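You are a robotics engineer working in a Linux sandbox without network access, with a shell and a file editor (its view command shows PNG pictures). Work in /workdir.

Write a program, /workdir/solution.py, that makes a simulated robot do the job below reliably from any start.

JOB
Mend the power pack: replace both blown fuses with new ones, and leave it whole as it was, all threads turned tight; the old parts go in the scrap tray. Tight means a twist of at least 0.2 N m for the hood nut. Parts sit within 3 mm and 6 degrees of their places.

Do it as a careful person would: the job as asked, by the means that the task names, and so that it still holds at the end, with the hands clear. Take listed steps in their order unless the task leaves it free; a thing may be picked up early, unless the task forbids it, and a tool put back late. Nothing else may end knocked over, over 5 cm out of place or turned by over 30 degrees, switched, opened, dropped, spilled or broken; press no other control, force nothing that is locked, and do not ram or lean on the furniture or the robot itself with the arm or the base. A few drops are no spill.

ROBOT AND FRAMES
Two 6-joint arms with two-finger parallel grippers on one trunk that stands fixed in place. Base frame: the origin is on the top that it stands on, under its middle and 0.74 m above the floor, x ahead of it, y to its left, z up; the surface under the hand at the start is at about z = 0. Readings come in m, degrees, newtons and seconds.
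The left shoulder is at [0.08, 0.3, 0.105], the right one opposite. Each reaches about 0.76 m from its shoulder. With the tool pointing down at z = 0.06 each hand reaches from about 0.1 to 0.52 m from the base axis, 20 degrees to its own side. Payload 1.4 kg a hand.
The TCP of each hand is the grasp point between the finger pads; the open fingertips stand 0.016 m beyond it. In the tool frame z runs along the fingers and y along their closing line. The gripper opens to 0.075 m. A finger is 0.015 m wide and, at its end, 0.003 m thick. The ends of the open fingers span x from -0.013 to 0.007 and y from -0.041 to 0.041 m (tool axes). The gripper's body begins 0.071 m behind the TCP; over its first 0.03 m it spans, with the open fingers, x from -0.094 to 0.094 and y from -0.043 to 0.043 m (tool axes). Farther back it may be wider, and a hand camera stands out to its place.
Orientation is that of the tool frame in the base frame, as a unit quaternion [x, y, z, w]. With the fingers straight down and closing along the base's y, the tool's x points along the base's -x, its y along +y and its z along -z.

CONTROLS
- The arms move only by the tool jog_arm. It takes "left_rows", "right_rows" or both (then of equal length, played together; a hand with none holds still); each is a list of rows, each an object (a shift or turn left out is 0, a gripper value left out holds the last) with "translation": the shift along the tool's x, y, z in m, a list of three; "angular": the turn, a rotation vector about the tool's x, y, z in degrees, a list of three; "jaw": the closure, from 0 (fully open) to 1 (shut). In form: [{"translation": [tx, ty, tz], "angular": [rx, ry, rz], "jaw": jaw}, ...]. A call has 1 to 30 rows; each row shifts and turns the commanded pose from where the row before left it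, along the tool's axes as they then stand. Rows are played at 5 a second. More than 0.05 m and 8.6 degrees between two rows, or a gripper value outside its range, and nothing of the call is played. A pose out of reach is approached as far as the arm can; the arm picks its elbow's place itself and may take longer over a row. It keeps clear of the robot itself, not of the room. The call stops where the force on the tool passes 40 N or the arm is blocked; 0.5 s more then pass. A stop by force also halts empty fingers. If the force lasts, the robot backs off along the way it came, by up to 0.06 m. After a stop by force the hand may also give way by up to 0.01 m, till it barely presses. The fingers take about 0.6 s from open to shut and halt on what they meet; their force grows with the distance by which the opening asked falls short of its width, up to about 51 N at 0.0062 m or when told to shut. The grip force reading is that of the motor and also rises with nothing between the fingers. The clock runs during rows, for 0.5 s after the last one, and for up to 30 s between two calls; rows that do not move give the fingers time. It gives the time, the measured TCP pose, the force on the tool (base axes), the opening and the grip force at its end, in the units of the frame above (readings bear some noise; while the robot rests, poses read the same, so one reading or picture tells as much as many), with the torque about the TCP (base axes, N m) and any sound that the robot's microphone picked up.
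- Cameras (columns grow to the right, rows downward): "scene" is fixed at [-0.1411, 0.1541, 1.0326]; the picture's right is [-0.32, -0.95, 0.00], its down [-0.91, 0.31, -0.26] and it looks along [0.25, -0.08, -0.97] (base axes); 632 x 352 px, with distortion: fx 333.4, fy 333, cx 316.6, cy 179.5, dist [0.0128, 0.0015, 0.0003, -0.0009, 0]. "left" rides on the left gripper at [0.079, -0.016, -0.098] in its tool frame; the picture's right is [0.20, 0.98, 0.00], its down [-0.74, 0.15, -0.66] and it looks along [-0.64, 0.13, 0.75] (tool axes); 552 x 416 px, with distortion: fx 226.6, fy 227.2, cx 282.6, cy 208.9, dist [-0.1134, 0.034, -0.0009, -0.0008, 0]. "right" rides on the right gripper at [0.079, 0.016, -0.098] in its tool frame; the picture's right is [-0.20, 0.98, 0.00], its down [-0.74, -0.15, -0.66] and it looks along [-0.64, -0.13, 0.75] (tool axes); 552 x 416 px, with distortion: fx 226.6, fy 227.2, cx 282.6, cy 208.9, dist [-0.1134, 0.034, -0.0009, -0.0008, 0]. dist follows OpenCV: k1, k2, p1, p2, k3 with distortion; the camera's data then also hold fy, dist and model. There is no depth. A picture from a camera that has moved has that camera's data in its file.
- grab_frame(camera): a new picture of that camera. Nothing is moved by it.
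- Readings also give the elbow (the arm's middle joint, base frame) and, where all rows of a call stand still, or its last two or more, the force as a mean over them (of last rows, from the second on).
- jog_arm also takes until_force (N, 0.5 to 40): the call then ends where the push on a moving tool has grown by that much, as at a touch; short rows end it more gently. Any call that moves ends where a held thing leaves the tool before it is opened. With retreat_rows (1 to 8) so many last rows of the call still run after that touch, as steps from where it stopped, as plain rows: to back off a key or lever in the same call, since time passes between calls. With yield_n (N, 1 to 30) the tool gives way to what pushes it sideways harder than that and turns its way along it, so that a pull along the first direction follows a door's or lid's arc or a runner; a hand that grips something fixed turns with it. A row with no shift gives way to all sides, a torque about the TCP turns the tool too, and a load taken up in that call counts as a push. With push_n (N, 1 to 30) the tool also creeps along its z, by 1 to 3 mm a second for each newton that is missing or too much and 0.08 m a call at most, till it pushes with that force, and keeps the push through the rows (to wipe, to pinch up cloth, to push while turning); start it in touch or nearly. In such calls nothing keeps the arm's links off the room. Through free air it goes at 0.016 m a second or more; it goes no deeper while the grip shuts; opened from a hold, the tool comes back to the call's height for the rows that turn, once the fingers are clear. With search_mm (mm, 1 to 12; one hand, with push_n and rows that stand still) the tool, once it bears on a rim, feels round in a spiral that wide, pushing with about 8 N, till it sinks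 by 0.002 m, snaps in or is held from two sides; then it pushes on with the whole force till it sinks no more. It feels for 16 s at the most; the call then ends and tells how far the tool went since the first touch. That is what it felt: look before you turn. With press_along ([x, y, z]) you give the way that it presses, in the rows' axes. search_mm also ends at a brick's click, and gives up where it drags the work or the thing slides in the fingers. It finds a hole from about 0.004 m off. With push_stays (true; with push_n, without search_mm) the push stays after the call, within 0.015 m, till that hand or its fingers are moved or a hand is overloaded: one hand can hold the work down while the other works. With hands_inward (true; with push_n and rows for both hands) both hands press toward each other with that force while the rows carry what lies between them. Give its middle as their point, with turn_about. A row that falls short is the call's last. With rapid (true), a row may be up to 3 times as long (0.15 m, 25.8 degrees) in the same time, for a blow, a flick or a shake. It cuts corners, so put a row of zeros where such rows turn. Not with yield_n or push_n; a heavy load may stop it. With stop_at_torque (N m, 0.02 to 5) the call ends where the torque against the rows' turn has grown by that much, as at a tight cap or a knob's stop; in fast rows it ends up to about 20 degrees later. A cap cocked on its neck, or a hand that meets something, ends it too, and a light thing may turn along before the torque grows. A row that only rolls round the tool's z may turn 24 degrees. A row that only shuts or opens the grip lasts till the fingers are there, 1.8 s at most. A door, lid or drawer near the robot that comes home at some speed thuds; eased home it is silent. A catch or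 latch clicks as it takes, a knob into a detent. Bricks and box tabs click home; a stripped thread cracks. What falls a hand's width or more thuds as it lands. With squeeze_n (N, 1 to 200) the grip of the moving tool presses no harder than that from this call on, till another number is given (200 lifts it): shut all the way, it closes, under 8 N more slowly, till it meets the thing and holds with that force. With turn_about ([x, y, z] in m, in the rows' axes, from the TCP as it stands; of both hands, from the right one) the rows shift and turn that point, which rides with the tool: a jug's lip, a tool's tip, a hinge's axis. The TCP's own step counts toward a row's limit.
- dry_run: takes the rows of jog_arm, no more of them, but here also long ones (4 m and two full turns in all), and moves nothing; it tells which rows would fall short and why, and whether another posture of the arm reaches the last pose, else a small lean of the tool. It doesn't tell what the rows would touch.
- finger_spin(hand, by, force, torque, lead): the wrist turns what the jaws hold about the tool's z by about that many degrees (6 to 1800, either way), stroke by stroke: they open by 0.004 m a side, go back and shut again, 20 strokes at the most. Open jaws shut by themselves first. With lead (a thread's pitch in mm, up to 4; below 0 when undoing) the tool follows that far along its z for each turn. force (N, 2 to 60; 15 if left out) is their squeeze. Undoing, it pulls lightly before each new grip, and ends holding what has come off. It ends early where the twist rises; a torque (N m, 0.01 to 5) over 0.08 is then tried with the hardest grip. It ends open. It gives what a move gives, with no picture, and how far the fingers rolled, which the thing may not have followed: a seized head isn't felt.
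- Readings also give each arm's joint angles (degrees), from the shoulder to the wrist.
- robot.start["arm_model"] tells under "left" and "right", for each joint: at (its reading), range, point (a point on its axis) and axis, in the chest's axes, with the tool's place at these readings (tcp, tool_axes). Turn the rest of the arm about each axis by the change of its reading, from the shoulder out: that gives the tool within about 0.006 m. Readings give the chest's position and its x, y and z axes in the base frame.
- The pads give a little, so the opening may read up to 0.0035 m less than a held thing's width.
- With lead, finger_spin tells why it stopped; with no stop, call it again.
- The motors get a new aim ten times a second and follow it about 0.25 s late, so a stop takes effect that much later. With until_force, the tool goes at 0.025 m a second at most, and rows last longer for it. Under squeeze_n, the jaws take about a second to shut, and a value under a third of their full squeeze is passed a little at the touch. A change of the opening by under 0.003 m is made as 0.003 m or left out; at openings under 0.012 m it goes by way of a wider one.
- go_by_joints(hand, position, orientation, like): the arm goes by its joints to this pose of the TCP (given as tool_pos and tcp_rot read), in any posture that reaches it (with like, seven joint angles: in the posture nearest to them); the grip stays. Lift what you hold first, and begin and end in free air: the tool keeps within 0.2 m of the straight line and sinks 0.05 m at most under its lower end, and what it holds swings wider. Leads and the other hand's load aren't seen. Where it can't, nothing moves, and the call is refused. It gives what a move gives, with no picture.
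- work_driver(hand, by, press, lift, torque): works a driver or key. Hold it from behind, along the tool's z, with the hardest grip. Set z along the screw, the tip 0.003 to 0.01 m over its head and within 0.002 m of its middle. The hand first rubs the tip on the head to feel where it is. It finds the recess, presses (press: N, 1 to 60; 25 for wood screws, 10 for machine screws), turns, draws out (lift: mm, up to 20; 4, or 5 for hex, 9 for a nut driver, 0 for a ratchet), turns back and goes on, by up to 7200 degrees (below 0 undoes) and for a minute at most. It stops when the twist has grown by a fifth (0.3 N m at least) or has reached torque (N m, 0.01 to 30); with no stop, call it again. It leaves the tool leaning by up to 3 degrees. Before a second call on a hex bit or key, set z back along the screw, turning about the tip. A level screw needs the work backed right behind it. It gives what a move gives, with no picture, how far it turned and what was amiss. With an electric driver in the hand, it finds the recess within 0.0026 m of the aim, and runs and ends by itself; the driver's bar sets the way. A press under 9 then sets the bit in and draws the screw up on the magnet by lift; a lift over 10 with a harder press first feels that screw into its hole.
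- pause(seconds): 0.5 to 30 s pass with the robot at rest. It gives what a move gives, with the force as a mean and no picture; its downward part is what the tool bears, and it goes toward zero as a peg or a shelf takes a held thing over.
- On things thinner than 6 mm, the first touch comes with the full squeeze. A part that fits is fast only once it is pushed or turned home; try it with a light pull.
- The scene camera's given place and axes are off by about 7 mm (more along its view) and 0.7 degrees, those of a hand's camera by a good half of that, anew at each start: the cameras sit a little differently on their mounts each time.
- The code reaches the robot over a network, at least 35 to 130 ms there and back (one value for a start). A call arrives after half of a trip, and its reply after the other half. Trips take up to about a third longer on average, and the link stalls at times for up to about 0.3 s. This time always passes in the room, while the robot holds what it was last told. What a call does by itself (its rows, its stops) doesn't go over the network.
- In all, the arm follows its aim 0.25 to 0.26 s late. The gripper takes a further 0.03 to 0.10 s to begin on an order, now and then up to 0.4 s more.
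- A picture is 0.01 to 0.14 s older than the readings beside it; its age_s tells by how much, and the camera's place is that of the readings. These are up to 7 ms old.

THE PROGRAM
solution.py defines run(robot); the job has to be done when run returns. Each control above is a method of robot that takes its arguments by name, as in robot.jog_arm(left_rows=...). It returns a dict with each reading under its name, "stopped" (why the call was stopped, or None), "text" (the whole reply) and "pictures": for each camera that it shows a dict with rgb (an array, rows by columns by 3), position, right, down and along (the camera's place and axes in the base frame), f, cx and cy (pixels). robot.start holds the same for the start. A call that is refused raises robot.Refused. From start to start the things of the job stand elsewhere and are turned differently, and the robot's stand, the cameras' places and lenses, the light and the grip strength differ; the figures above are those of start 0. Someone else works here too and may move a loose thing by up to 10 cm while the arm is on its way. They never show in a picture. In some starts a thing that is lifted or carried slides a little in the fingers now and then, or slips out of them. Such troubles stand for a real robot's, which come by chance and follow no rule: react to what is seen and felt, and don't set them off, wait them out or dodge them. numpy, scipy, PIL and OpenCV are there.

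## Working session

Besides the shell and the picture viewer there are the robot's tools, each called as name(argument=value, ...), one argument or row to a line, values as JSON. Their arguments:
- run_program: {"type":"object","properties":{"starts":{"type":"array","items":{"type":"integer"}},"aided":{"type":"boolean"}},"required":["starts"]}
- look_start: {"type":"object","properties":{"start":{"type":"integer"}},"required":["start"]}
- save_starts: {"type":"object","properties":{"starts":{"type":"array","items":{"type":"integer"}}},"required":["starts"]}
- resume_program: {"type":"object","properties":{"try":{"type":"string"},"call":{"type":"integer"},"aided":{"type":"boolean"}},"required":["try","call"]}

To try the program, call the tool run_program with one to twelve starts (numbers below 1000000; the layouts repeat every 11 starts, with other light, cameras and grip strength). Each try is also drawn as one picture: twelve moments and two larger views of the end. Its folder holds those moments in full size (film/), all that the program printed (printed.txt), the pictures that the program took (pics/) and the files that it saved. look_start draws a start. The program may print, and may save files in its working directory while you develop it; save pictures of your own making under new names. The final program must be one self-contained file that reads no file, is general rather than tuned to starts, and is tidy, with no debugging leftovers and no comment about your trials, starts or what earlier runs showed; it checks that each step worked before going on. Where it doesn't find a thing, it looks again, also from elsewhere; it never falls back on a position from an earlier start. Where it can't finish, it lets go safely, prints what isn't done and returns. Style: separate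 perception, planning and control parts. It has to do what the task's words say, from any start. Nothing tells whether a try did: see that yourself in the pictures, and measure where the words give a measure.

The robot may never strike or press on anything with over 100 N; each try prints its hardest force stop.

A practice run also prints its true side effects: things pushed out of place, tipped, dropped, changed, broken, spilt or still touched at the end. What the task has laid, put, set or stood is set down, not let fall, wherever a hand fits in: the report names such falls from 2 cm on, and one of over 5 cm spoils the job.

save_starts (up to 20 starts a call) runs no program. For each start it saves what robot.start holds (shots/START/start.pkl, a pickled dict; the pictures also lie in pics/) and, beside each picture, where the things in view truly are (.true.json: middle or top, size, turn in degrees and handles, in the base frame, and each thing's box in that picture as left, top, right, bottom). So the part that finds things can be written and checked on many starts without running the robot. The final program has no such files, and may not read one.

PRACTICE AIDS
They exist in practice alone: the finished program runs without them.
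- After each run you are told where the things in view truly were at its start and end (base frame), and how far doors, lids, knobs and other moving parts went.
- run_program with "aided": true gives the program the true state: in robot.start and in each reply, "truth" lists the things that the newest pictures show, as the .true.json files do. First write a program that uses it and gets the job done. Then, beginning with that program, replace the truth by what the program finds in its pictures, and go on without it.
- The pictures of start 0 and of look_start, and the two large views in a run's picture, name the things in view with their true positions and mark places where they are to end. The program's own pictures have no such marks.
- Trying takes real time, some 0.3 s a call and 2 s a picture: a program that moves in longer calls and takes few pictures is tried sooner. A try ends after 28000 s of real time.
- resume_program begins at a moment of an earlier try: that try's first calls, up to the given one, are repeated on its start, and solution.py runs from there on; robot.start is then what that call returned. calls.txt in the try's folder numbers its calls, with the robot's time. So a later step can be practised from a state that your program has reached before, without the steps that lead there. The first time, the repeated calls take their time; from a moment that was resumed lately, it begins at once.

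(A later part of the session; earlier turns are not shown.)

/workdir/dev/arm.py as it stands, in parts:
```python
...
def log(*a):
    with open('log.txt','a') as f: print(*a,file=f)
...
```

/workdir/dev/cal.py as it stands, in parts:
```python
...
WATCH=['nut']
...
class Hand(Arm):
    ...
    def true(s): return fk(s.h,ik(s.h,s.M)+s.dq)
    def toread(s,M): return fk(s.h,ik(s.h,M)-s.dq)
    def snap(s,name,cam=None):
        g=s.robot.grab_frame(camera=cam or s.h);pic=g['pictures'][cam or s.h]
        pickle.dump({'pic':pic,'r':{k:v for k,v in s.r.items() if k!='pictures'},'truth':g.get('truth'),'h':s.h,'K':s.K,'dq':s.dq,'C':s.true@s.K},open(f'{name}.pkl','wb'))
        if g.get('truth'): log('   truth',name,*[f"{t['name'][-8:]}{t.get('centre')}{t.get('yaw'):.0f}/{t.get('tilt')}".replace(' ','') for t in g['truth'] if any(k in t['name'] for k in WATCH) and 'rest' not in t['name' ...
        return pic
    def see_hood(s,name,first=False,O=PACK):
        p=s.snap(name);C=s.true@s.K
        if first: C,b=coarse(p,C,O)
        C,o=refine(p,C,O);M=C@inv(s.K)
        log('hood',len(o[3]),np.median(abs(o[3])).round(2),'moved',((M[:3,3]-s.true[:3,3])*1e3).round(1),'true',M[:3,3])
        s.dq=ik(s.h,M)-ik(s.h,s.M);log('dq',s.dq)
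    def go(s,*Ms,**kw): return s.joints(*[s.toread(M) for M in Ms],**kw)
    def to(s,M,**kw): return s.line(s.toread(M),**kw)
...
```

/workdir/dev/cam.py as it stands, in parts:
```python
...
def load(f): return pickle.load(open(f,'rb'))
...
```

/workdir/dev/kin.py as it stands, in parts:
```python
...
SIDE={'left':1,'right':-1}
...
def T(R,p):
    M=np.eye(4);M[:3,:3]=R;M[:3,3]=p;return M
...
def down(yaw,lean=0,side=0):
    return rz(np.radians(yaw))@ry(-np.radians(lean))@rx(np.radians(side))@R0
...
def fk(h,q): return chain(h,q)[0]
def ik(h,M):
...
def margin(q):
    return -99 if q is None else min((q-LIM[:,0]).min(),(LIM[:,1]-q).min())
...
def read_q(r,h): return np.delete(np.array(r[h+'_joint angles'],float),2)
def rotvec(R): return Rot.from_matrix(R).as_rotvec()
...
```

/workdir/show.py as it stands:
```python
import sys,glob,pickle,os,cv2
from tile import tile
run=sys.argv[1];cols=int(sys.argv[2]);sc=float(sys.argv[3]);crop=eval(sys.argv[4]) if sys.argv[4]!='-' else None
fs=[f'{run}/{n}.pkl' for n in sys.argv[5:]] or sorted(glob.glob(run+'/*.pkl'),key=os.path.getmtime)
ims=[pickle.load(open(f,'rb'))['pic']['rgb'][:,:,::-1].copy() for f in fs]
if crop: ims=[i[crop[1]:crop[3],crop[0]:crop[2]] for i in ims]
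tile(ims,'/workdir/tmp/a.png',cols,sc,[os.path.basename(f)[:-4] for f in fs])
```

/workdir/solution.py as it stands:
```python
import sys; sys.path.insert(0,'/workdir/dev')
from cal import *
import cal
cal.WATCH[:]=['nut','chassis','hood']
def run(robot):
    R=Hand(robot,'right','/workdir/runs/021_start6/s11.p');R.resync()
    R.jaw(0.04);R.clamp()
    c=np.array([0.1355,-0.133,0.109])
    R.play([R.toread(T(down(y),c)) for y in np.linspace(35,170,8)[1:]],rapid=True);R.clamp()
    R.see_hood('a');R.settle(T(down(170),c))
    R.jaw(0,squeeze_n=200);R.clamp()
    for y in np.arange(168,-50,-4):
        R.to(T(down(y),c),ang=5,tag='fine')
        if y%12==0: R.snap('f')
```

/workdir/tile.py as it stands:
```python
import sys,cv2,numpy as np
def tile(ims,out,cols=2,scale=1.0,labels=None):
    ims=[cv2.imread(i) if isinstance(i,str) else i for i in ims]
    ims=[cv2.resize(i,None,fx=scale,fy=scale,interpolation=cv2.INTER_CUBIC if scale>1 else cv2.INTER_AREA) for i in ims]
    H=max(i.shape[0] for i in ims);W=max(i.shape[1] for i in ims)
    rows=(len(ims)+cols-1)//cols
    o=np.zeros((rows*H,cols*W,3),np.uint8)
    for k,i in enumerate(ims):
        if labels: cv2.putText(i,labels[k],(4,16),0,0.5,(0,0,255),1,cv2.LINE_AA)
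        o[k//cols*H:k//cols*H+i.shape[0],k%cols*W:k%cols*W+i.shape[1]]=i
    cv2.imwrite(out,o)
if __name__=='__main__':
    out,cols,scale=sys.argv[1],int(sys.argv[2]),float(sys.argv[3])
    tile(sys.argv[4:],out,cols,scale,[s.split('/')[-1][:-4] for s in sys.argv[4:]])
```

View /workdir/tmp/a.png

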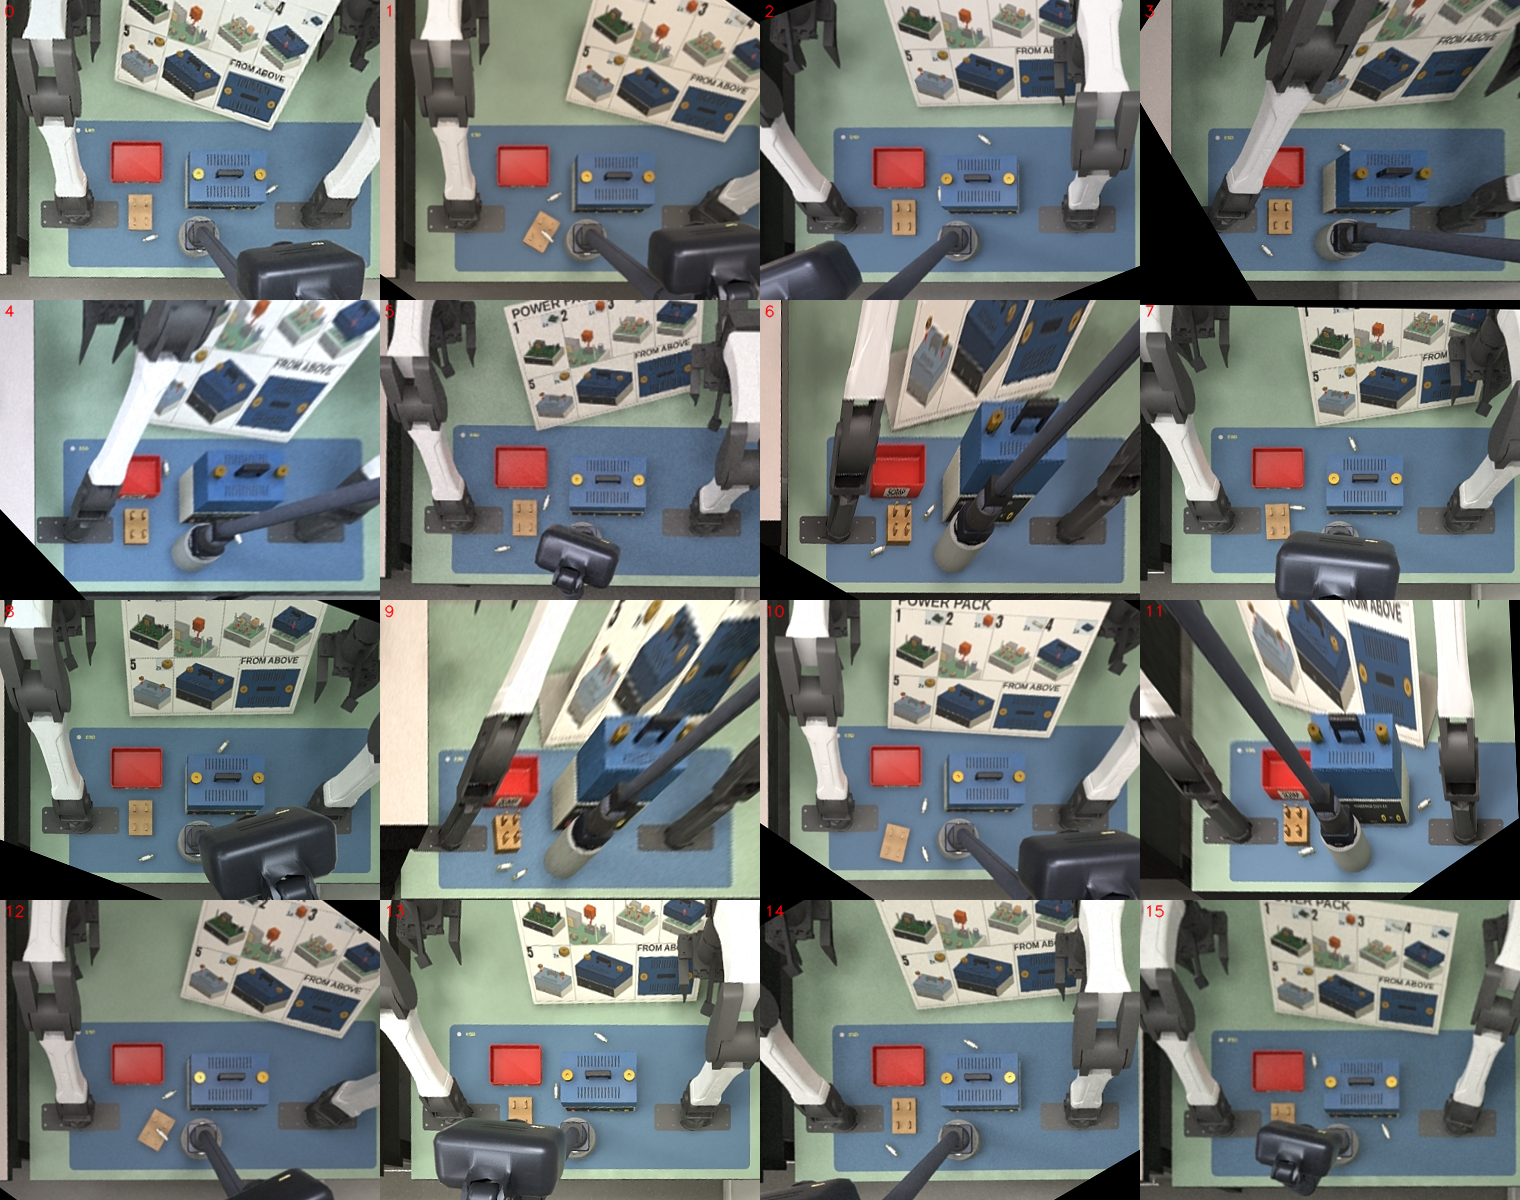

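```bash
cd /workdir; cat > tmp/v2.py <<'E'
import sys; sys.path.insert(0,'/workdir/dev')
from cam import *
e=0;S=set();st={}
for i in range(51):
    s=load(f'/workdir/shots/{i}/start.pkl')
    for h in SIDE:
        e=max(e,np.abs(fk(h,read_q(s,h))[:3,3]-s[h+'_tool_pos']).max())
        p=s['pictures'][h];S.add((p['rgb'].shape,round(p['f'],-1)))
    st.setdefault(i%11,[]).append(np.round(s['right_tool_pos'],2).tolist()+np.round(s['left_tool_pos'],2).tolist())
print(e,S)
for k,v in st.items(): print(k,v[0],v[1],v[2])
print({k:type(v) for k,v in s.items()}); print({k:(v if k!='rgb' else 0) for k,v in s['pictures']['left'].items()})
for lean in (0,5,10,15,20):
    print(lean,[round(margin(ik('left',T(down(-90,lean),[0.107,-0.089,z])))) for z in (0.05,0.0725,0.09,0.11,0.13,0.15)],[round(margin(ik('left',T(down(-90,lean),[0.107,-0.031,z])))) for z in (0.05,0.0725,0.09,0.11,0.13,0.15)],
    [round(margin(ik('right',T(down(90,lean),[0.19,0.155,z])))) for z in (0.02,0.05,0.0725,0.09,0.11,0.13,0.15)])
import json,glob
for i in range(11):
    t={}
    for f in glob.glob(f'/workdir/shots/{i}/pics/*.true.json'):
        j=json.load(open(f))
        for o in (j if isinstance(j,list) else j['things']):
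            if 'centre' in o: t[(o['name'],tuple(o['centre']))]=o
    print(i,[(k[0][-7:],k[1],o['yaw']) for k,o in t.items() if k[0] in('new fuse','fuse rest','power pack leaflet')])
E
python3 tmp/v2.py
```

```text
0.0006142738135984649 {((416, 552, 3), 230.0)}
0 [0.4, -0.3, 0.12, 0.4, 0.3, 0.11] [0.4, -0.3, 0.12, 0.4, 0.3, 0.11] [0.4, -0.3, 0.12, 0.4, 0.3, 0.11]
1 [0.24, -0.46, 0.13, 0.4, 0.3, 0.12] [0.24, -0.46, 0.13, 0.4, 0.3, 0.12] [0.24, -0.46, 0.13, 0.4, 0.3, 0.12]
2 [0.31, -0.3, 0.13, 0.4, 0.3, 0.12] [0.31, -0.3, 0.13, 0.4, 0.3, 0.12] [0.31, -0.3, 0.13, 0.4, 0.3, 0.12]
3 [0.31, -0.3, 0.13, 0.4, 0.3, 0.12] [0.31, -0.3, 0.13, 0.4, 0.3, 0.12] [0.31, -0.3, 0.13, 0.4, 0.3, 0.12]
4 [0.38, -0.41, 0.12, 0.4, 0.3, 0.11] [0.38, -0.41, 0.12, 0.4, 0.3, 0.11] [0.38, -0.41, 0.12, 0.4, 0.3, 0.11]
5 [0.31, -0.3, 0.13, 0.4, 0.3, 0.12] [0.31, -0.3, 0.13, 0.4, 0.3, 0.12] [0.31, -0.3, 0.13, 0.4, 0.3, 0.12]
6 [0.4, -0.3, 0.12, 0.4, 0.3, 0.11] [0.4, -0.3, 0.12, 0.4, 0.3, 0.11] [0.4, -0.3, 0.12, 0.4, 0.3, 0.11]
7 [0.31, -0.3, 0.13, 0.4, 0.3, 0.12] [0.31, -0.3, 0.13, 0.4, 0.3, 0.12] [0.31, -0.3, 0.13, 0.4, 0.3, 0.12]
8 [0.31, -0.3, 0.12, 0.4, 0.3, 0.12] [0.31, -0.3, 0.12, 0.4, 0.3, 0.12] [0.31, -0.3, 0.12, 0.4, 0.3, 0.12]
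9 [0.31, -0.3, 0.13, 0.4, 0.3, 0.12] [0.31, -0.3, 0.13, 0.4, 0.3, 0.12] [0.31, -0.3, 0.13, 0.4, 0.3, 0.12]
10 [0.4, -0.3, 0.13, 0.4, 0.3, 0.12] [0.4, -0.3, 0.13, 0.4, 0.3, 0.12] [0.4, -0.3, 0.12, 0.4, 0.3, 0.11]
{'stopped': <class 'NoneType'>, 'text': <class 'str'>, 't': <class 'float'>, 'left_tool_pos': <class 'list'>, 'left_tcp_rot': <class 'list'>, 'left_force': <class 'list'>, 'left_ft_torque': <class 'list'>, 'left_grip_width': <class 'float'>, 'left_grasp_force': <class 'float'>, 'left_joint angles': <class 'list'>, 'left_elbow': <class 'list'>, 'right_tool_pos': <class 'list'>, 'right_tcp_rot': <class 'list'>, 'right_force': <class 'list'>, 'right_ft_torque': <class 'list'>, 'right_grip_width': <class 'float'>, 'right_grasp_force': <class 'float'>, 'right_joint angles': <class 'list'>, 'right_elbow': <class 'list'>, 'chest position': <class 'list'>, 'chest axes': <class 'list'>, 'pictures': <class 'dict'>, 'arm_model': <class 'dict'>}
{'position': array([0.3187, 0.2804, 0.2132]), 'right': array([-0.2022,  0.9793,  0.0016]), 'down': array([0.7549, 0.1547, 0.6374]), 'along': array([ 0.624 ,  0.1301, -0.7706]), 'f': 226.6, 'cx': 282.6, 'cy': 208.9, 'fy': 227.2, 'dist': array([-0.1134,  0.034 , -0.0009, -0.0008,  0.    ]), 'model': 'radial', 'age_s': 0.041, 'rgb': 0}
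0 [17, 12, 8, 3, -3, -10] [24, 19, 15, 11, 6, 1] [-99, -99, -99, -99, -99, -99, -99]
5 [24, 19, 15, 11, 6, 0] [30, 25, 22, 17, 13, 8] [13, 3, -99, -99, -99, -99, -99]
10 [32, 27, 23, 18, 13, 8] [37, 32, 28, 23, 19, 14] [24, 17, 10, 4, -99, -99, -99]
15 [39, 34, 30, 26, 21, 16] [43, 38, 34, 29, 25, 20] [33, 27, 21, 17, 11, 3, -99]
20 [46, 41, 37, 33, 28, 24] [49, 44, 40, 35, 31, 26] [42, 36, 31, 27, 22, 16, 10]
0 [('ew fuse', (0.0, 0.119, 0.005), -70.0), ('ew fuse', (0.125, -0.19, 0.005), 124.0), ('leaflet', (0.43, -0.016, 0.133), -107.0), ('se rest', (0.065, 0.145, 0.011), -90.0)]
1 [('ew fuse', (0.013, 0.094, 0.015), 46.0), ('ew fuse', (0.114, 0.076, 0.005), -61.0), ('leaflet', (0.4, -0.181, 0.133), -105.0), ('se rest', (0.025, 0.108, 0.011), -120.0)]
2 [('ew fuse', (0.126, 0.053, 0.005), 0.0), ('ew fuse', (0.265, -0.063, 0.005), -125.0), ('leaflet', (0.451, -0.097, 0.133), -89.0), ('se rest', (0.065, 0.145, 0.011), -90.0)]
3 [('ew fuse', (0.245, -0.027, 0.005), -121.0), ('ew fuse', (-0.022, 0.178, 0.005), -136.0), ('leaflet', (0.449, -0.09, 0.133), -85.0), ('se rest', (0.065, 0.145, 0.011), -90.0)]
4 [('ew fuse', (0.218, 0.065, 0.005), -172.0), ('ew fuse', (0.039, -0.117, 0.005), -156.0), ('leaflet', (0.411, -0.056, 0.133), -98.0), ('se rest', (0.065, 0.145, 0.011), -90.0)]
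5 [('ew fuse', (0.105, 0.092, 0.005), 162.0), ('ew fuse', (-0.012, 0.201, 0.005), 103.0), ('leaflet', (0.433, -0.06, 0.133), -75.0), ('se rest', (0.065, 0.145, 0.011), -90.0)]
6 [('ew fuse', (0.0, 0.2, 0.005), 114.0), ('ew fuse', (0.1, 0.066, 0.005), 141.0), ('leaflet', (0.454, -0.019, 0.133), -76.0), ('se rest', (0.065, 0.145, 0.011), -90.0)]
7 [('ew fuse', (0.255, -0.035, 0.005), 23.0), ('ew fuse', (0.092, 0.106, 0.005), 86.0), ('leaflet', (0.428, -0.133, 0.133), -81.0), ('se rest', (0.056, 0.157, 0.011), -88.0)]
8 [('ew fuse', (0.249, -0.067, 0.005), 140.0), ('ew fuse', (-0.037, 0.131, 0.005), -71.0), ('leaflet', (0.427, -0.035, 0.133), -89.0), ('se rest', (0.065, 0.145, 0.011), -90.0)]
9 [('ew fuse', (-0.024, 0.161, 0.005), 96.0), ('ew fuse', (-0.045, 0.121, 0.005), -61.0), ('leaflet', (0.416, -0.146, 0.133), -85.0), ('se rest', (0.063, 0.155, 0.011), -86.0)]
10 [('ew fuse', (0.09, 0.081, 0.005), 167.0), ('ew fuse', (-0.034, 0.08, 0.005), -161.0), ('leaflet', (0.375, -0.04, 0.133), -93.0), ('se rest', (-0.006, 0.159, 0.011), -104.0)]
```

```bash
mkdir -p /workdir/src; cd /workdir/src; cat > p0_head.py <<'E'
"""Mends the power pack: both blown fuses go to the scrap tray, two new ones go in,
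and the hood is put back and screwed tight.

Lengths are in metres and angles in degrees. A pose is a 4 x 4 matrix in the base frame.
The file has five parts: geometry, perception, planning, control and the job itself.
"""
import itertools
from dataclasses import dataclass, field

import cv2
import numpy as np
from scipy.ndimage import map_coordinates
from scipy.optimize import least_squares
from scipy.spatial.transform import Rotation

E
cat > p1_geometry.py <<'E'
# ======================================================================================
# Geometry: frames, the arms' kinematics and the shapes of the things
# ======================================================================================

X, Y, Z = np.eye(3)
FINGERS_DOWN = np.diag([-1.0, 1.0, -1.0])
inverse = np.linalg.inv


def turn(vector):
    """The rotation for a rotation vector in degrees."""
    return cv2.Rodrigues(np.radians(np.asarray(vector, float)))[0]


def turn_between(start, end):
    """The rotation vector (base axes) that turns one pose into another."""
    return Rotation.from_matrix(end[:3, :3] @ start[:3, :3].T).as_rotvec(degrees=True)


def frame(position=(0, 0, 0), rotation=np.eye(3)):
    pose = np.eye(4)
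    pose[:3, :3], pose[:3, 3] = rotation, position
    return pose


def level(position, yaw=0.0):
    return frame(position, turn(yaw * Z))


def pointing_down(position, yaw):
    """A tool pose; at yaw 0 the hand's camera is on the side toward -x."""
    return frame(position, turn(yaw * Z) @ FINGERS_DOWN)


def shifted(pose, by):
    return frame(pose[:3, 3] + by, pose[:3, :3])


def turned(pose, vector):
    """The pose turned about its own origin by a rotation vector in base axes."""
    return frame(pose[:3, 3], turn(vector) @ pose[:3, :3])


def apply(pose, points):
    return np.asarray(points, float) @ pose[:3, :3].T + pose[:3, 3]


def yaw_of(pose):
    return np.degrees(np.arctan2(pose[1, 0], pose[0, 0]))


def tilt_of(pose):
    return np.degrees(np.arccos(np.clip(pose[2, 2], -1, 1)))


def apart(a, b):
    """The horizontal distance between two poses."""
    return np.linalg.norm(a[:2, 3] - b[:2, 3])


def unit(vectors):
    return vectors / np.maximum(np.linalg.norm(vectors, axis=-1, keepdims=True), 1e-12)


def heading(degrees):
    return turn(degrees * Z) @ X


def straight_line(start, end, step, turn_step=7.0):
    """Evenly spaced poses from just after start up to end."""
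    shift, rotation = end[:3, 3] - start[:3, 3], turn_between(start, end)
    count = int(np.ceil(max(np.linalg.norm(shift) / step, np.linalg.norm(rotation) / turn_step, 1)))
    return [turned(shifted(start, shift * t), rotation * t) for t in np.arange(1, count + 1) / count]


class Kinematics:
    """One arm. Its true joint angles are the motors' readings plus `offsets`."""

    LIMITS = np.array([[-148, 173], [-88, 118], [2, 175], [-88, 88], [2, 178], [-118, 118]], float)
    UPPER_ARM, FOREARM, WRIST, TOOL = 0.264, (0.245, 0, 0.06), 0.074, np.array([0.044, 0, 0.1663])

    def __init__(self, side):
        self.sign = 1 if side == "left" else -1
        self.base = np.array([0.06, 0.3 * self.sign, 0.105])
        self.offsets = np.zeros(6)

    def forward(self, q):
        plane = turn(-self.sign * q[0] * Z)
        wrist = turn((q[1] + q[2] + q[3] - 180) * Y)
        reach = (0.02 * X + turn(q[1] * Y) @ (self.UPPER_ARM * Z)
                 + turn((q[1] + q[2] - 90) * Y) @ self.FOREARM - wrist @ (self.WRIST * Z))
        rotation = plane @ wrist @ turn(self.sign * (q[4] - 90) * X) @ turn(self.sign * q[5] * Z) @ FINGERS_DOWN
        return frame(self.base + plane @ reach + rotation @ self.TOOL, rotation)

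    def joints(self, pose):
        """The joint angles for a pose; where it is too far, those of the stretched arm, off limits."""
        wrist = pose[:3, 3] - pose[:3, :3] @ self.TOOL - self.base
        bearing = np.degrees(np.arctan2(wrist[1], wrist[0]))
        hand = turn(-bearing * Z) @ pose[:3, :3] @ FINGERS_DOWN
        pitch = np.arctan2(hand[0, 2], hand[2, 2])
        roll = -np.arcsin(np.clip(hand[1, 2], -1, 1))
        spin = np.arctan2(hand[1, 0], hand[1, 1])
        out = np.hypot(wrist[0], wrist[1]) - 0.02 + self.WRIST * np.sin(pitch)
        up = wrist[2] + self.WRIST * np.cos(pitch)
        upper, fore = self.UPPER_ARM, np.linalg.norm(self.FOREARM)
        cosine = (out ** 2 + up ** 2 - upper ** 2 - fore ** 2) / (2 * upper * fore)
        if abs(cosine) > 0.98:
            return np.full(6, 999.0)
        bend = np.arccos(cosine)
        shoulder = np.arctan2(out, up) - np.arctan2(fore * np.sin(bend), upper + fore * cosine)
        elbow = bend + np.arctan2(self.FOREARM[2], self.FOREARM[0])
        return np.degrees([-self.sign * np.radians(bearing), shoulder, elbow, pitch + np.pi - shoulder - elbow,
                           self.sign * roll + np.pi / 2, self.sign * spin])

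    def true_pose(self, read):
        return self.forward(self.joints(read) + self.offsets)

    def read_pose(self, true):
        return self.forward(self.joints(true) - self.offsets)

    def slack(self, true):
        """How far the nearest joint is from its limit with the tool at this pose."""
        q = self.joints(true) - self.offsets
        return min((q - self.LIMITS[:, 0]).min(), (self.LIMITS[:, 1] - q).min())

    def bearing(self, pose):
        return np.degrees(np.arctan2(pose[1, 3] - self.base[1], pose[0, 3] - self.base[0]))

    def polar(self, radius, bearing, height):
        return np.append((self.base + radius * heading(bearing))[:2], height)


# The pack's frame lies on the table under its middle, with x along it and y toward its back.
# The hood's frame is the same while the hood is on.
PACK_HALF = np.array([0.09, 0.06])
DECK, HOOD_TOP, HANDLE_TOP, STUD_TOP = 0.046, 0.09, 0.118, 0.101
BOARD_HALF = np.array([0.082, 0.052])
STUDS = [np.array([x, 0, STUD_TOP]) for x in (-0.072, 0.072)]
HOLDERS = [np.array([x, -0.028, 0.0615]) for x in (-0.029, 0.029)]  # the middles of seated fuses
SLOT_PITCH, SLOT_WIDTH, SLOT_SPAN, SLOTS = 0.008, 0.00236, (0.024, 0.050), 13
NUT_RADIUS, NUT_HEIGHT, THREAD_PITCH = 0.013, 0.014, 0.001
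FUSE_RADIUS, FUSE_LENGTH, CAP_LENGTH = 0.005, 0.038, 0.0085
TRAY_HALF, TRAY_FLOOR, TRAY_RIM = np.array([0.065, 0.05]), 0.004, 0.022
REST_HALF, REST_BASE, REST_TOP = np.array([0.03, 0.045]), 0.01, 0.022
LEAFLET_WIDTH, LEAFLET_LEAN, LEAFLET_LENGTH = 0.42, 35.0, 0.33
FINGERTIP = 0.0156  # beyond the TCP


def finger_outline(z, opening):
    """The corners of the cross-section of the finger on the +y side, at this tool z."""
    far = max(-0.005 - 0.92 * (FINGERTIP - z), -0.051)
    thickness = np.interp(z, [-0.05, -0.014, FINGERTIP], [0.0238, 0.00855, 0.0025])
    inner = opening / 2
    return np.array([[0.0067, inner, z], [0.0067, inner + thickness, z],
                     [far, inner + max(thickness / 2, 0.0025), z], [far, inner, z]])


def hand_parts(opening):
    """The hand as convex parts, each given by its corners in the tool frame."""
    heights = (FINGERTIP, -0.014, -0.035, -0.05, -0.065)
    fingers = [np.vstack([finger_outline(a, opening), finger_outline(b, opening)]) * [1, side, 1]
               for side in (1, -1) for a, b in zip(heights, heights[1:])]
    half = max(0.045, opening / 2 + 0.024)
    body = np.array(list(itertools.product((-0.094, 0.008), (-half, half), (-0.06, -0.14))))
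    return fingers + [body]


E
cat > p3_planning.py <<'E'
# ======================================================================================
# Planning: what is where, which grasp to take and which way to go
# ======================================================================================

TRAVEL_HEIGHT = 0.15
JOINT_SLACK = 4.0
ROOM = 0.02  # the distance that a way should keep from everything


@dataclass(eq=False)
class Thing:
    kind: str  # "nut", "hood", "blown fuse" or "new fuse"
    pose: np.ndarray
    mounted: bool = False


def box(pose, low, high):
    """An obstacle between two corners of a frame, as (inverse pose of its middle, half size)."""
    low, high = np.asarray(low, float), np.asarray(high, float)
    return inverse(pose @ frame((low + high) / 2)), (high - low) / 2


def block(pose, half, bottom, top):
    return box(pose, (-half[0], -half[1], bottom), (half[0], half[1], top))


def boxes_of(thing):
    if thing.kind == "hood":
        return [block(thing.pose, PACK_HALF, DECK, HOOD_TOP), block(thing.pose, (0.032, 0.008), HOOD_TOP, HANDLE_TOP)]
    if thing.kind == "nut":
        return [block(thing.pose, (NUT_RADIUS, NUT_RADIUS), -NUT_HEIGHT / 2, NUT_HEIGHT / 2)]
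    return [block(thing.pose, (FUSE_LENGTH / 2, FUSE_RADIUS), -FUSE_RADIUS, FUSE_RADIUS)]


@dataclass
class World:
    """What is known of the table. The fixtures are poses, or None while they haven't been seen."""
    pack: np.ndarray = None
    tray: np.ndarray = None
    rest: np.ndarray = None
    leaflet: np.ndarray = None  # at the middle of its front foot, with y toward its back
    things: list = field(default_factory=list)

    def obstacles(self, without=()):
        found = [block(np.eye(4), (0.046, 0.046), 0, 0.045), block(np.eye(4), (0.035, 0.035), 0, 0.1),
                 block(frame((0, 0, 0.08), turn(-12 * Y)), (0.02, 0.02), 0, 0.5)]
        found += [block(frame((0.06, y, 0)), (0.045, 0.045), 0, 0.16) for y in (0.3, -0.3)]
        found += [block(frame((0.06, y, 0)), (0.036, 0.1), -0.01, 0.006) for y in (0.3, -0.3)]
        if self.pack is not None:
            found += [block(self.pack, PACK_HALF, 0, DECK), box(self.pack, (-0.064, 0.018, 0), (0.08, 0.052, 0.084))]
            found += [block(self.pack @ frame(stud), (0.004, 0.004), -0.06, 0) for stud in STUDS]
            found += [block(self.pack @ frame(holder), (0.022, 0.008), -0.02, 0.002) for holder in HOLDERS]
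        if self.tray is not None:
            for axis, side in itertools.product((0, 1), (1, -1)):
                wall = TRAY_HALF.copy()
                wall[axis] = 0.003
                found.append(block(self.tray @ frame(np.eye(3)[axis] * side * (TRAY_HALF[axis] - 0.003)), wall, 0, TRAY_RIM))
        if self.rest is not None:
            found.append(block(self.rest, REST_HALF, 0, REST_TOP))
        if self.leaflet is not None:
            board = self.leaflet @ frame(rotation=turn(-LEAFLET_LEAN * X))
            found.append(box(board, (-LEAFLET_WIDTH / 2, 0, 0), (LEAFLET_WIDTH / 2, 0.2, LEAFLET_LENGTH)))
        return found + [part for thing in self.things if thing not in without for part in boxes_of(thing)]


def clearance(points, obstacles):
    """The least distance of points (... x n x 3) from the obstacles, over the last axis but one."""
    least = np.full(points.shape[:-2], 1.0)
    for to_box, half in obstacles:
        beyond = np.abs(apply(to_box, points)) - half
        distance = np.linalg.norm(np.maximum(beyond, 0), axis=-1) + np.minimum(beyond.max(-1), 0)
        least = np.minimum(least, distance.min(-1))
    return least


def lattice(low, high, step):
    axes = [np.linspace(a, b, int(np.ceil((b - a) / step)) + 1) for a, b in zip(low, high)]
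    return np.array(list(itertools.product(*axes)))


def hand_points(opening, held=None, grasp=None):
    """Points over the hand and over the underside of what it holds, in the tool frame."""
    outlines = [finger_outline(z, opening) for z in (FINGERTIP, 0.006, -0.004, -0.014, -0.025, -0.035, -0.05)]
    finger = np.vstack([np.vstack([outline, (outline + np.roll(outline, 1, 0)) / 2]) for outline in outlines])
    half = max(0.043, opening / 2 + 0.024)
    parts = [finger, finger * [1, -1, 1],
             lattice((-0.06, -half, -0.062), (0.008, half, -0.062), 0.014),
             lattice((-0.094, -0.043, -0.071), (-0.07, 0.043, -0.071), 0.014),
             lattice((0.06, -0.035, -0.074), (0.096, 0.035, -0.074), 0.014),
             lattice((-0.094, -0.043, -0.16), (0.096, 0.043, -0.1), 0.05)]
    if held is not None:
        to_box, half = boxes_of(held)[0]
        parts.append(apply(grasp @ inverse(held.pose) @ inverse(to_box), lattice(-half, half * [1, 1, -1], 0.012)))
    return np.vstack(parts)


def within_reach(kinematics, pose):
    """The pose with the fingers leant outward by as little as the joints need, or None."""
    across = heading(kinematics.bearing(pose) - 90)
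    leant = (turned(pose, lean * across) for lean in range(0, 41, 4))
    return next((candidate for candidate in leant if kinematics.slack(candidate) >= JOINT_SLACK), None)


def joint_line(kinematics, start, end, step=0.03):
    """Poses from just after start up to end along which all joints move evenly."""
    first, last = kinematics.joints(start), kinematics.joints(end)
    for count in itertools.count(max(1, int(np.abs(last - first).max() / 12))):
        poses = [kinematics.forward(q) for q in np.linspace(first, last, count + 1)]
        if all(np.linalg.norm(a[:3, 3] - b[:3, 3]) < step and np.trace(a[:3, :3].T @ b[:3, :3]) > 2.982
               for a, b in zip(poses, poses[1:])):
            return poses[1:]


def plan_way(kinematics, start, goal, points, obstacles):
    """The way up, across and down to the goal that best combines being short and keeping clear."""
    def raised(pose, height):
        return pose if pose[2, 3] >= height else within_reach(kinematics, shifted(pose, (height - pose[2, 3]) * Z))

    best_cost, best = np.inf, None
    for height in (0.0, 0.11, TRAVEL_HEIGHT, 0.177):
        first, last = raised(start, height), raised(goal, height)
        if first is None or last is None:
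            continue
        middle = kinematics.forward((kinematics.joints(first) + kinematics.joints(last)) / 2)
        vias = [within_reach(kinematics, frame(kinematics.polar(radius, kinematics.bearing(middle), middle[2, 3]),
                                               middle[:3, :3])) for radius in (0.15, 0.21, 0.27)]
        for stops in [[first, last]] + [[first, via, last] for via in vias if via is not None]:
            way = straight_line(start, first, 0.025) if first is not start else []
            for a, b in zip(stops, stops[1:]):
                way += joint_line(kinematics, a, b)
            way += straight_line(last, goal, 0.025) if last is not goal else []
            gaps = clearance(np.array([apply(pose, points) for pose in way]), obstacles)
            cost = len(way) + 40 * (np.maximum(1 - gaps / ROOM, 0) ** 2).sum() + 1000 * (gaps < 0).sum()
            if cost < best_cost:
                best_cost, best = cost, way
            if gaps.min() >= ROOM:
                return best
    return best


def grasp_room(kinematics, tool, opening, obstacles):
    """The room that the hand has at a grasp and on its way there; below zero if it can't be done."""
    approach = [tool] + [within_reach(kinematics, shifted(tool, height * Z)) for height in (0.025, 0.05)]
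    if kinematics.slack(tool) < JOINT_SLACK + 2 or any(pose is None for pose in approach):
        return -1.0
    points = hand_points(opening)
    return clearance(np.array([apply(pose, points) for pose in approach]), obstacles).min()


E
cat > build.py <<'E'
import glob,sys,os
os.chdir('/workdir/src')
s=''.join(open(f).read() for f in sorted(glob.glob('p[0-9]_*.py'))).rstrip()+'\n'
open('main.py','w').write(s)
if 'final' in sys.argv: open('/workdir/solution.py','w').write(s)
E
python3 build.py; cat > /workdir/tmp/t1.py <<'E'
import sys,time,json,glob; sys.path.insert(0,'/workdir/src')
from main import *
np.set_printoptions(precision=3,suppress=True,linewidth=170)
def truth_world(i,hood=False):
    t={}
    for j in range(i,51,11):
      for f in glob.glob(f'/workdir/shots/{j}/pics/*.true.json'):
        j=json.load(open(f))
        for o in (j if isinstance(j,list) else j['things']):
            if 'centre' in o: t[(o['name'],tuple(o['centre']))]=o
    w=World(pack=level((0.135,-0.06,0),-90))
    for (n,c),o in t.items():
        P=level((c[0],c[1],0),o['yaw'])
        if n=='scrap tray': w.tray=P
        if n=='fuse rest': w.rest=P
        if n=='power pack leaflet': w.leaflet=P@frame((0,-0.096,0))
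        if n=='new fuse': w.things.append(Thing('new fuse',level(c,o['yaw'])))
    return w
if __name__=='__main__':
  K={s:Kinematics(s) for s in ('left','right')}
  for i in range(11):
    w=truth_world(i)
    for f in list(w.things):
        out=[]
        for s,k in K.items():
            for flip in (0,180):
                r=[]
                for roll in (0,-12,12,-24,24):
                    tool=f.pose@level((0,0,0),flip)@frame(rotation=turn(roll*X))@inverse(frame((-0.002,0,0.0106),FINGERS_DOWN))
                    r.append(grasp_room(k,tool,0.026,w.obstacles([f]))*1e3)
                if max(r)>-900: out.append((s[0],flip,np.round(r).astype(int).tolist()))
        print(i,f.pose[:3,3],out)
E
python3 /workdir/tmp/t1.py
```

```text
0 [0.    0.119 0.005] [('l', 0, [-13, -7, -19, -3, -19]), ('r', 180, [-10, -20, -5, -21, -1000])]
0 [ 0.125 -0.19   0.005] [('l', 180, [-1000, -1000, -1000, 0, -1000]), ('r', 0, [-4, -11, -8, -31, -12]), ('r', 180, [10, 10, -12, 0, -26])]
1 [0.013 0.094 0.015] [('l', 180, [-18, -21, -9, -23, -10]), ('r', 0, [-14, -9, -17, -1000, -22])]
1 [0.114 0.076 0.005] [('l', 0, [0, -2, -2, 3, -8]), ('r', 180, [2, 1, 2, 0, -1000])]
2 [0.126 0.053 0.005] [('l', 0, [-7, 1, -10, 6, -17]), ('l', 180, [-3, -10, -1, -15, 7]), ('r', 0, [-7, 1, -10, -1000, -17]), ('r', 180, [-3, -10, -1, -15, -1000])]
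2 [ 0.265 -0.063  0.005] [('l', 0, [3, -1000, -8, -1000, -16]), ('l', 180, [6, -4, 14, -1000, -1000]), ('r', 180, [6, -4, 14, -15, 16])]
3 [ 0.245 -0.027  0.005] [('l', 0, [-6, 5, -14, -1000, -17]), ('l', 180, [-1000, -1000, 10, -1000, -1000]), ('r', 180, [6, -4, 10, -10, 16])]
3 [-0.022  0.178  0.005] [('l', 0, [-9, -5, -12, 10, -11]), ('r', 180, [-1000, -1000, -5, -1000, 6])]
4 [0.218 0.065 0.005] [('l', 0, [-2, -6, 2, -15, -1000]), ('l', 180, [2, 3, -1, -3, -13]), ('r', 180, [2, 3, -1, -1000, -13])]
4 [ 0.039 -0.117  0.005] [('l', 0, [12, -1000, 17, -1000, -3]), ('l', 180, [-5, -1000, -10, -1000, -1000]), ('r', 0, [12, 0, 17, -2, -3]), ('r', 180, [-5, -3, -10, -1, -14])]
5 [0.105 0.092 0.005] [('l', 0, [1, 3, -1000, -5, -1000]), ('l', 180, [2, -1, 3, -3, -9]), ('r', 0, [1, 3, -2, -5, -1000]), ('r', 180, [2, -1, 3, -1000, -9])]
5 [-0.012  0.201  0.005] [('l', 0, [-1000, 12, -1000, 19, -1000]), ('l', 180, [-4, -20, 17, -30, 20])]
6 [0.    0.2   0.005] [('l', 0, [-3, 6, -1000, 6, -1000]), ('l', 180, [-4, -20, 8, -30, 8])]
6 [0.1   0.066 0.005] [('l', 180, [-5, 1, -10, 6, -15]), ('r', 0, [-3, 0, -1, -10, -1000])]
7 [ 0.255 -0.035  0.005] [('l', 0, [6, -4, -2, -10, -1000]), ('l', 180, [-2, -3, -8, -1000, -12]), ('r', 0, [6, -4, -2, -10, -5])]
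7 [0.092 0.106 0.005] [('l', 180, [3, -1, -8, -3, -16]), ('r', 0, [0, -2, 0, -16, 1])]
8 [ 0.249 -0.067  0.005] [('l', 180, [6, 5, -4, 7, -1000]), ('r', 0, [-6, -15, 1, -16, 4]), ('r', 180, [6, 5, -4, 7, -10])]
8 [-0.037  0.131  0.005] [('l', 0, [1, 1, 2, -4, 0]), ('l', 180, [-1000, -1000, -1000, -3, -1000]), ('r', 180, [-6, -5, -2, -3, -1000])]
9 [-0.024  0.161  0.005] [('l', 180, [6, -11, 9, -15, 6])]
9 [-0.045  0.121  0.005] [('l', 0, [-8, -6, -6, 2, -8]), ('l', 180, [-10, -12, -1000, -13, -1000]), ('r', 180, [-16, -12, -5, -13, -1000])]
10 [0.09  0.081 0.005] [('l', 0, [14, 0, 29, -16, 23]), ('l', 180, [10, 15, -3, 8, -14]), ('r', 0, [14, 0, 29, -16, -1000]), ('r', 180, [10, 15, -3, -1000, -14])]
10 [-0.034  0.08   0.005] [('l', 0, [1, -10, 15, -20, 16]), ('r', 0, [1, -10, 15, -20, -1000]), ('r', 180, [1, 14, -14, -1000, -19])]
```

```bash
cd /workdir; cat > solution.py <<'E'
import sys; sys.path.insert(0,'/workdir/dev')
from cal import *
import cal
cal.WATCH[:]=[]
def dry(H,*Ms):
    rows=[];c=H.cmd
    for M in Ms:
        P=H.toread(M);D=inv(c)@P;rows.append({'translation':D[:3,3].tolist(),'angular':np.degrees(rotvec(D[:3,:3])).tolist()});c=P
    r=H.robot.dry_run(**{H.h+'_rows':rows});log('DRY',{k:v for k,v in r.items() if k!='pictures'})
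def run(robot):
    R=Hand(robot,'right');L=Hand(robot,'left')
    L.to(T(down(0),[0.25,0.3,0.16]));L.go(T(down(-80),[0.135,0.012,0.15]),jaw=1-0.026/0.075);L.see_hood('l0',True)
    L.go(T(down(-90),[0.06,0.12,0.14]))
    dry(L,T(down(-110),[-0.034,0.08,0.1]),T(down(-110),[-0.034,0.08,0.016]))
    dry(L,T(down(-90),[0.0,0.09,0.1]),T(down(-90),[0.0,0.09,0.016]))
    dry(L,T(down(-90),[0.0,0.06,0.1]),T(down(-90),[0.0,0.06,0.016]))
    dry(L,T(down(-90),[0.0,0.2,0.1]),T(down(-66),[0.0,0.2,0.016]))
    dry(L,T(down(-90),[0.0,0.2,0.1]),T(down(-110),[0.0,0.2,0.016]))
    dry(L,T(down(-90),[0.1,0.0,0.3]))
    L.go(T(down(-50),[0.2,0.12,0.13]))
    R.to(T(down(0),[0.25,-0.3,0.16]))
    R.go(T(down(80),[0.135,-0.125,0.15]))
    R.see_hood('r0',True)
    R.go(T(down(75,65),[0.14,-0.04,0.22]))
    for k,y in enumerate((-10,-100,-145,35)):
        L.go(T(down(y),[0.2,0.12,0.13]));R.snap(f'v{k}');pickle.dump(L.true,open(f'v{k}.L','wb'))
    L.go(T(down(0),[0.25,0.3,0.15]));R.snap('v4');pickle.dump(L.true,open(f'v4.L','wb'))
    R.go(T(down(75,40),[0.16,-0.0,0.2]));R.snap('v5');pickle.dump(L.true,open(f'v5.L','wb'))
    R.go(T(down(95,50),[0.06,-0.14,0.2]));R.snap('v6');pickle.dump(L.true,open(f'v6.L','wb'))
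    R.go(T(down(20,50),[0.25,-0.2,0.2]));R.snap('v7');pickle.dump(L.true,open(f'v7.L','wb'))
E
```

```text
(no output)
```

run_program(
  starts=[6],
  aided=true,
)

```text
start 6: the program crashed; ended at 8 s after 9 calls; force stops 0; side effects: none; picture: runs/025_start6/film.png
truly, at the start (base frame, m): power pack hood middle [0.135, -0.06, 0.082], turned -90.0 degrees; new fuse middle [0.0, 0.2, 0.005], turned 114.0 degrees; new fuse middle [0.1, 0.066, 0.005], turned 141.0 degrees; hood nut middle [0.135, 0.012, 0.097], turned -90.0 degrees; scrap tray top [0.19, 0.155, 0.004], turned -90.0 degrees; scrap tray middle [0.19, 0.155, 0.011], turned -90.0 degrees; power pack leaflet middle [0.454, -0.019, 0.133], turned -76.0 degrees; nail brush middle [0.46, 0.62, 0.137], turned -10.0 degrees; power pack chassis middle [0.135, -0.06, 0.051], turned -90.0 degrees; fuse rest middle [0.065, 0.145, 0.011], turned -90.0 degrees; cross screwdriver middle [0.62, 0.64, 0.135], turned -70.0 degrees
truly, at the end (base frame, m): power pack hood middle [0.135, -0.06, 0.082], turned -90.0 degrees; new fuse middle [0.0, 0.2, 0.005], turned 114.0 degrees; new fuse middle [0.1, 0.066, 0.005], turned 141.0 degrees; hood nut middle [0.135, 0.012, 0.097], turned -90.0 degrees; scrap tray top [0.19, 0.155, 0.004], turned -90.0 degrees; fuse rest middle [0.065, 0.145, 0.011], turned -90.0 degrees; scrap tray middle [0.19, 0.155, 0.011], turned -90.0 degrees; power pack chassis middle [0.135, -0.06, 0.051], turned -90.0 degrees; power pack leaflet middle [0.454, -0.019, 0.133], turned -76.0 degrees
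Traceback (most recent call last):
  File "solution.py", line 19, in run
    dry(L,T(down(-90),[0.1,0.0,0.3]))
    ~~~^^^^^^^^^^^^^^^^^^^^^^^^^^^^^^
  File "solution.py", line 8, in dry
    P=H.toread(M);D=inv(c)@P;rows.append({'translation':D[:3,3].tolist(),'angular':np.degrees(rotvec(D[:3,:3])).tolist()});c=P
  File "/workdir/dev/cal.py", line 39, in toread
    def toread(s,M): return fk(s.h,ik(s.h,M)-s.dq)
                                   ~~~~~~~~~^~~~~
TypeError: unsupported operand type(s) for -: 'NoneType' and 'float'
```

```bash
cd /workdir; grep DRY runs/025_start6/log.txt | cut -c1-900; python3 show.py runs/025_start6 3 0.95 - v0 v1 v2 v3 v4 v5 v6 v7
```

```text
DRY {'stopped': None, 'text': "left hand would fall short: row 1, 2 (row 1: the arm would meet the robot's body; short by 0.065 m and 12.0 degrees; no clear posture reaches the last pose from here; it does with the tool turned by [-28.0, -11.0, 0.0] degrees about the base axes)", 'left hand would fall short': "row 1, 2 (row 1: the arm would meet the robot's body; short by 0.065 m and 12.0 degrees; no clear posture reaches the last pose from here; it does with the tool turned by [-28.0, -11.0, 0.0] degrees about the base axes)", 'truth': [{'name': 'power pack hood', 'centre': [0.135, -0.06, 0.082], 'size': [0.18, 0.12, 0.072], 'yaw': -90.0, 'tilt': 0, 'foot_top_z': [0.046, 0.118]}, {'name': 'new fuse', 'centre': [0.0, 0.2, 0.005], 'size': [0.038, 0.01, 0.01], 'yaw': 114.0, 'tilt': 0, 'foot_top_z': [0.0, 0.01]}, {'name': 'new fuse', 'centre': [0.1, 0.066, 0.005], 'size': [0.038, 0.01, 0.01
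DRY {'stopped': None, 'text': "left hand would fall short: row 1, 2 (row 1: the arm would meet the robot's body; short by 0.031 m and 0.0 degrees; no clear posture reaches the last pose from here; it does with the tool turned by [-22.0, -20.0, 0.0] degrees about the base axes)", 'left hand would fall short': "row 1, 2 (row 1: the arm would meet the robot's body; short by 0.031 m and 0.0 degrees; no clear posture reaches the last pose from here; it does with the tool turned by [-22.0, -20.0, 0.0] degrees about the base axes)", 'truth': [{'name': 'power pack hood', 'centre': [0.135, -0.06, 0.082], 'size': [0.18, 0.12, 0.072], 'yaw': -90.0, 'tilt': 0, 'foot_top_z': [0.046, 0.118]}, {'name': 'new fuse', 'centre': [0.0, 0.2, 0.005], 'size': [0.038, 0.01, 0.01], 'yaw': 114.0, 'tilt': 0, 'foot_top_z': [0.0, 0.01]}, {'name': 'new fuse', 'centre': [0.1, 0.066, 0.005], 'size': [0.038, 0.01, 0.01],
DRY {'stopped': None, 'text': "left hand would fall short: row 1, 2 (row 1: the arm would meet the robot's body; short by 0.045 m and 0.0 degrees; no clear posture reaches the last pose from here)", 'left hand would fall short': "row 1, 2 (row 1: the arm would meet the robot's body; short by 0.045 m and 0.0 degrees; no clear posture reaches the last pose from here)", 'truth': [{'name': 'power pack hood', 'centre': [0.135, -0.06, 0.082], 'size': [0.18, 0.12, 0.072], 'yaw': -90.0, 'tilt': 0, 'foot_top_z': [0.046, 0.118]}, {'name': 'new fuse', 'centre': [0.0, 0.2, 0.005], 'size': [0.038, 0.01, 0.01], 'yaw': 114.0, 'tilt': 0, 'foot_top_z': [0.0, 0.01]}, {'name': 'new fuse', 'centre': [0.1, 0.066, 0.005], 'size': [0.038, 0.01, 0.01], 'yaw': 141.0, 'tilt': 0, 'foot_top_z': [0.0, 0.01]}, {'name': 'hood nut', 'centre': [0.135, 0.012, 0.097], 'size': [0.026, 0.026, 0.014], 'yaw': -90.0, 'tilt': 0
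DRY {'stopped': None, 'text': "left hand would fall short: row 2 (row 2: the arm would meet the robot's body; short by 0.055 m and 15.0 degrees; no clear posture reaches the last pose from here; it does with the tool turned by [11.0, -28.0, 0.0] degrees about the base axes)", 'left hand would fall short': "row 2 (row 2: the arm would meet the robot's body; short by 0.055 m and 15.0 degrees; no clear posture reaches the last pose from here; it does with the tool turned by [11.0, -28.0, 0.0] degrees about the base axes)", 'truth': [{'name': 'power pack hood', 'centre': [0.135, -0.06, 0.082], 'size': [0.18, 0.12, 0.072], 'yaw': -90.0, 'tilt': 0, 'foot_top_z': [0.046, 0.118]}, {'name': 'new fuse', 'centre': [0.0, 0.2, 0.005], 'size': [0.038, 0.01, 0.01], 'yaw': 114.0, 'tilt': 0, 'foot_top_z': [0.0, 0.01]}, {'name': 'new fuse', 'centre': [0.1, 0.066, 0.005], 'size': [0.038, 0.01, 0.01], 'yaw'
DRY {'stopped': None, 'text': "left hand would fall short: row 2 (row 2: the arm would meet the robot's body; short by 0.039 m and 10.0 degrees; no clear posture reaches the last pose from here; it does with the tool turned by [11.0, -28.0, 0.0] degrees about the base axes)", 'left hand would fall short': "row 2 (row 2: the arm would meet the robot's body; short by 0.039 m and 10.0 degrees; no clear posture reaches the last pose from here; it does with the tool turned by [11.0, -28.0, 0.0] degrees about the base axes)", 'truth': [{'name': 'power pack hood', 'centre': [0.135, -0.06, 0.082], 'size': [0.18, 0.12, 0.072], 'yaw': -90.0, 'tilt': 0, 'foot_top_z': [0.046, 0.118]}, {'name': 'new fuse', 'centre': [0.0, 0.2, 0.005], 'size': [0.038, 0.01, 0.01], 'yaw': 114.0, 'tilt': 0, 'foot_top_z': [0.0, 0.01]}, {'name': 'new fuse', 'centre': [0.1, 0.066, 0.005], 'size': [0.038, 0.01, 0.01], 'yaw'Traceback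 (most recent call last):
  File "/workdir/show.py", line 5, in <module>
    ims=[pickle.load(open(f,'rb'))['pic']['rgb'][:,:,::-1].copy() for f in fs]
                     ~~~~^^^^^^^^
FileNotFoundError: [Errno 2] No such file or directory: 'runs/025_start6/v0.pkl'
```

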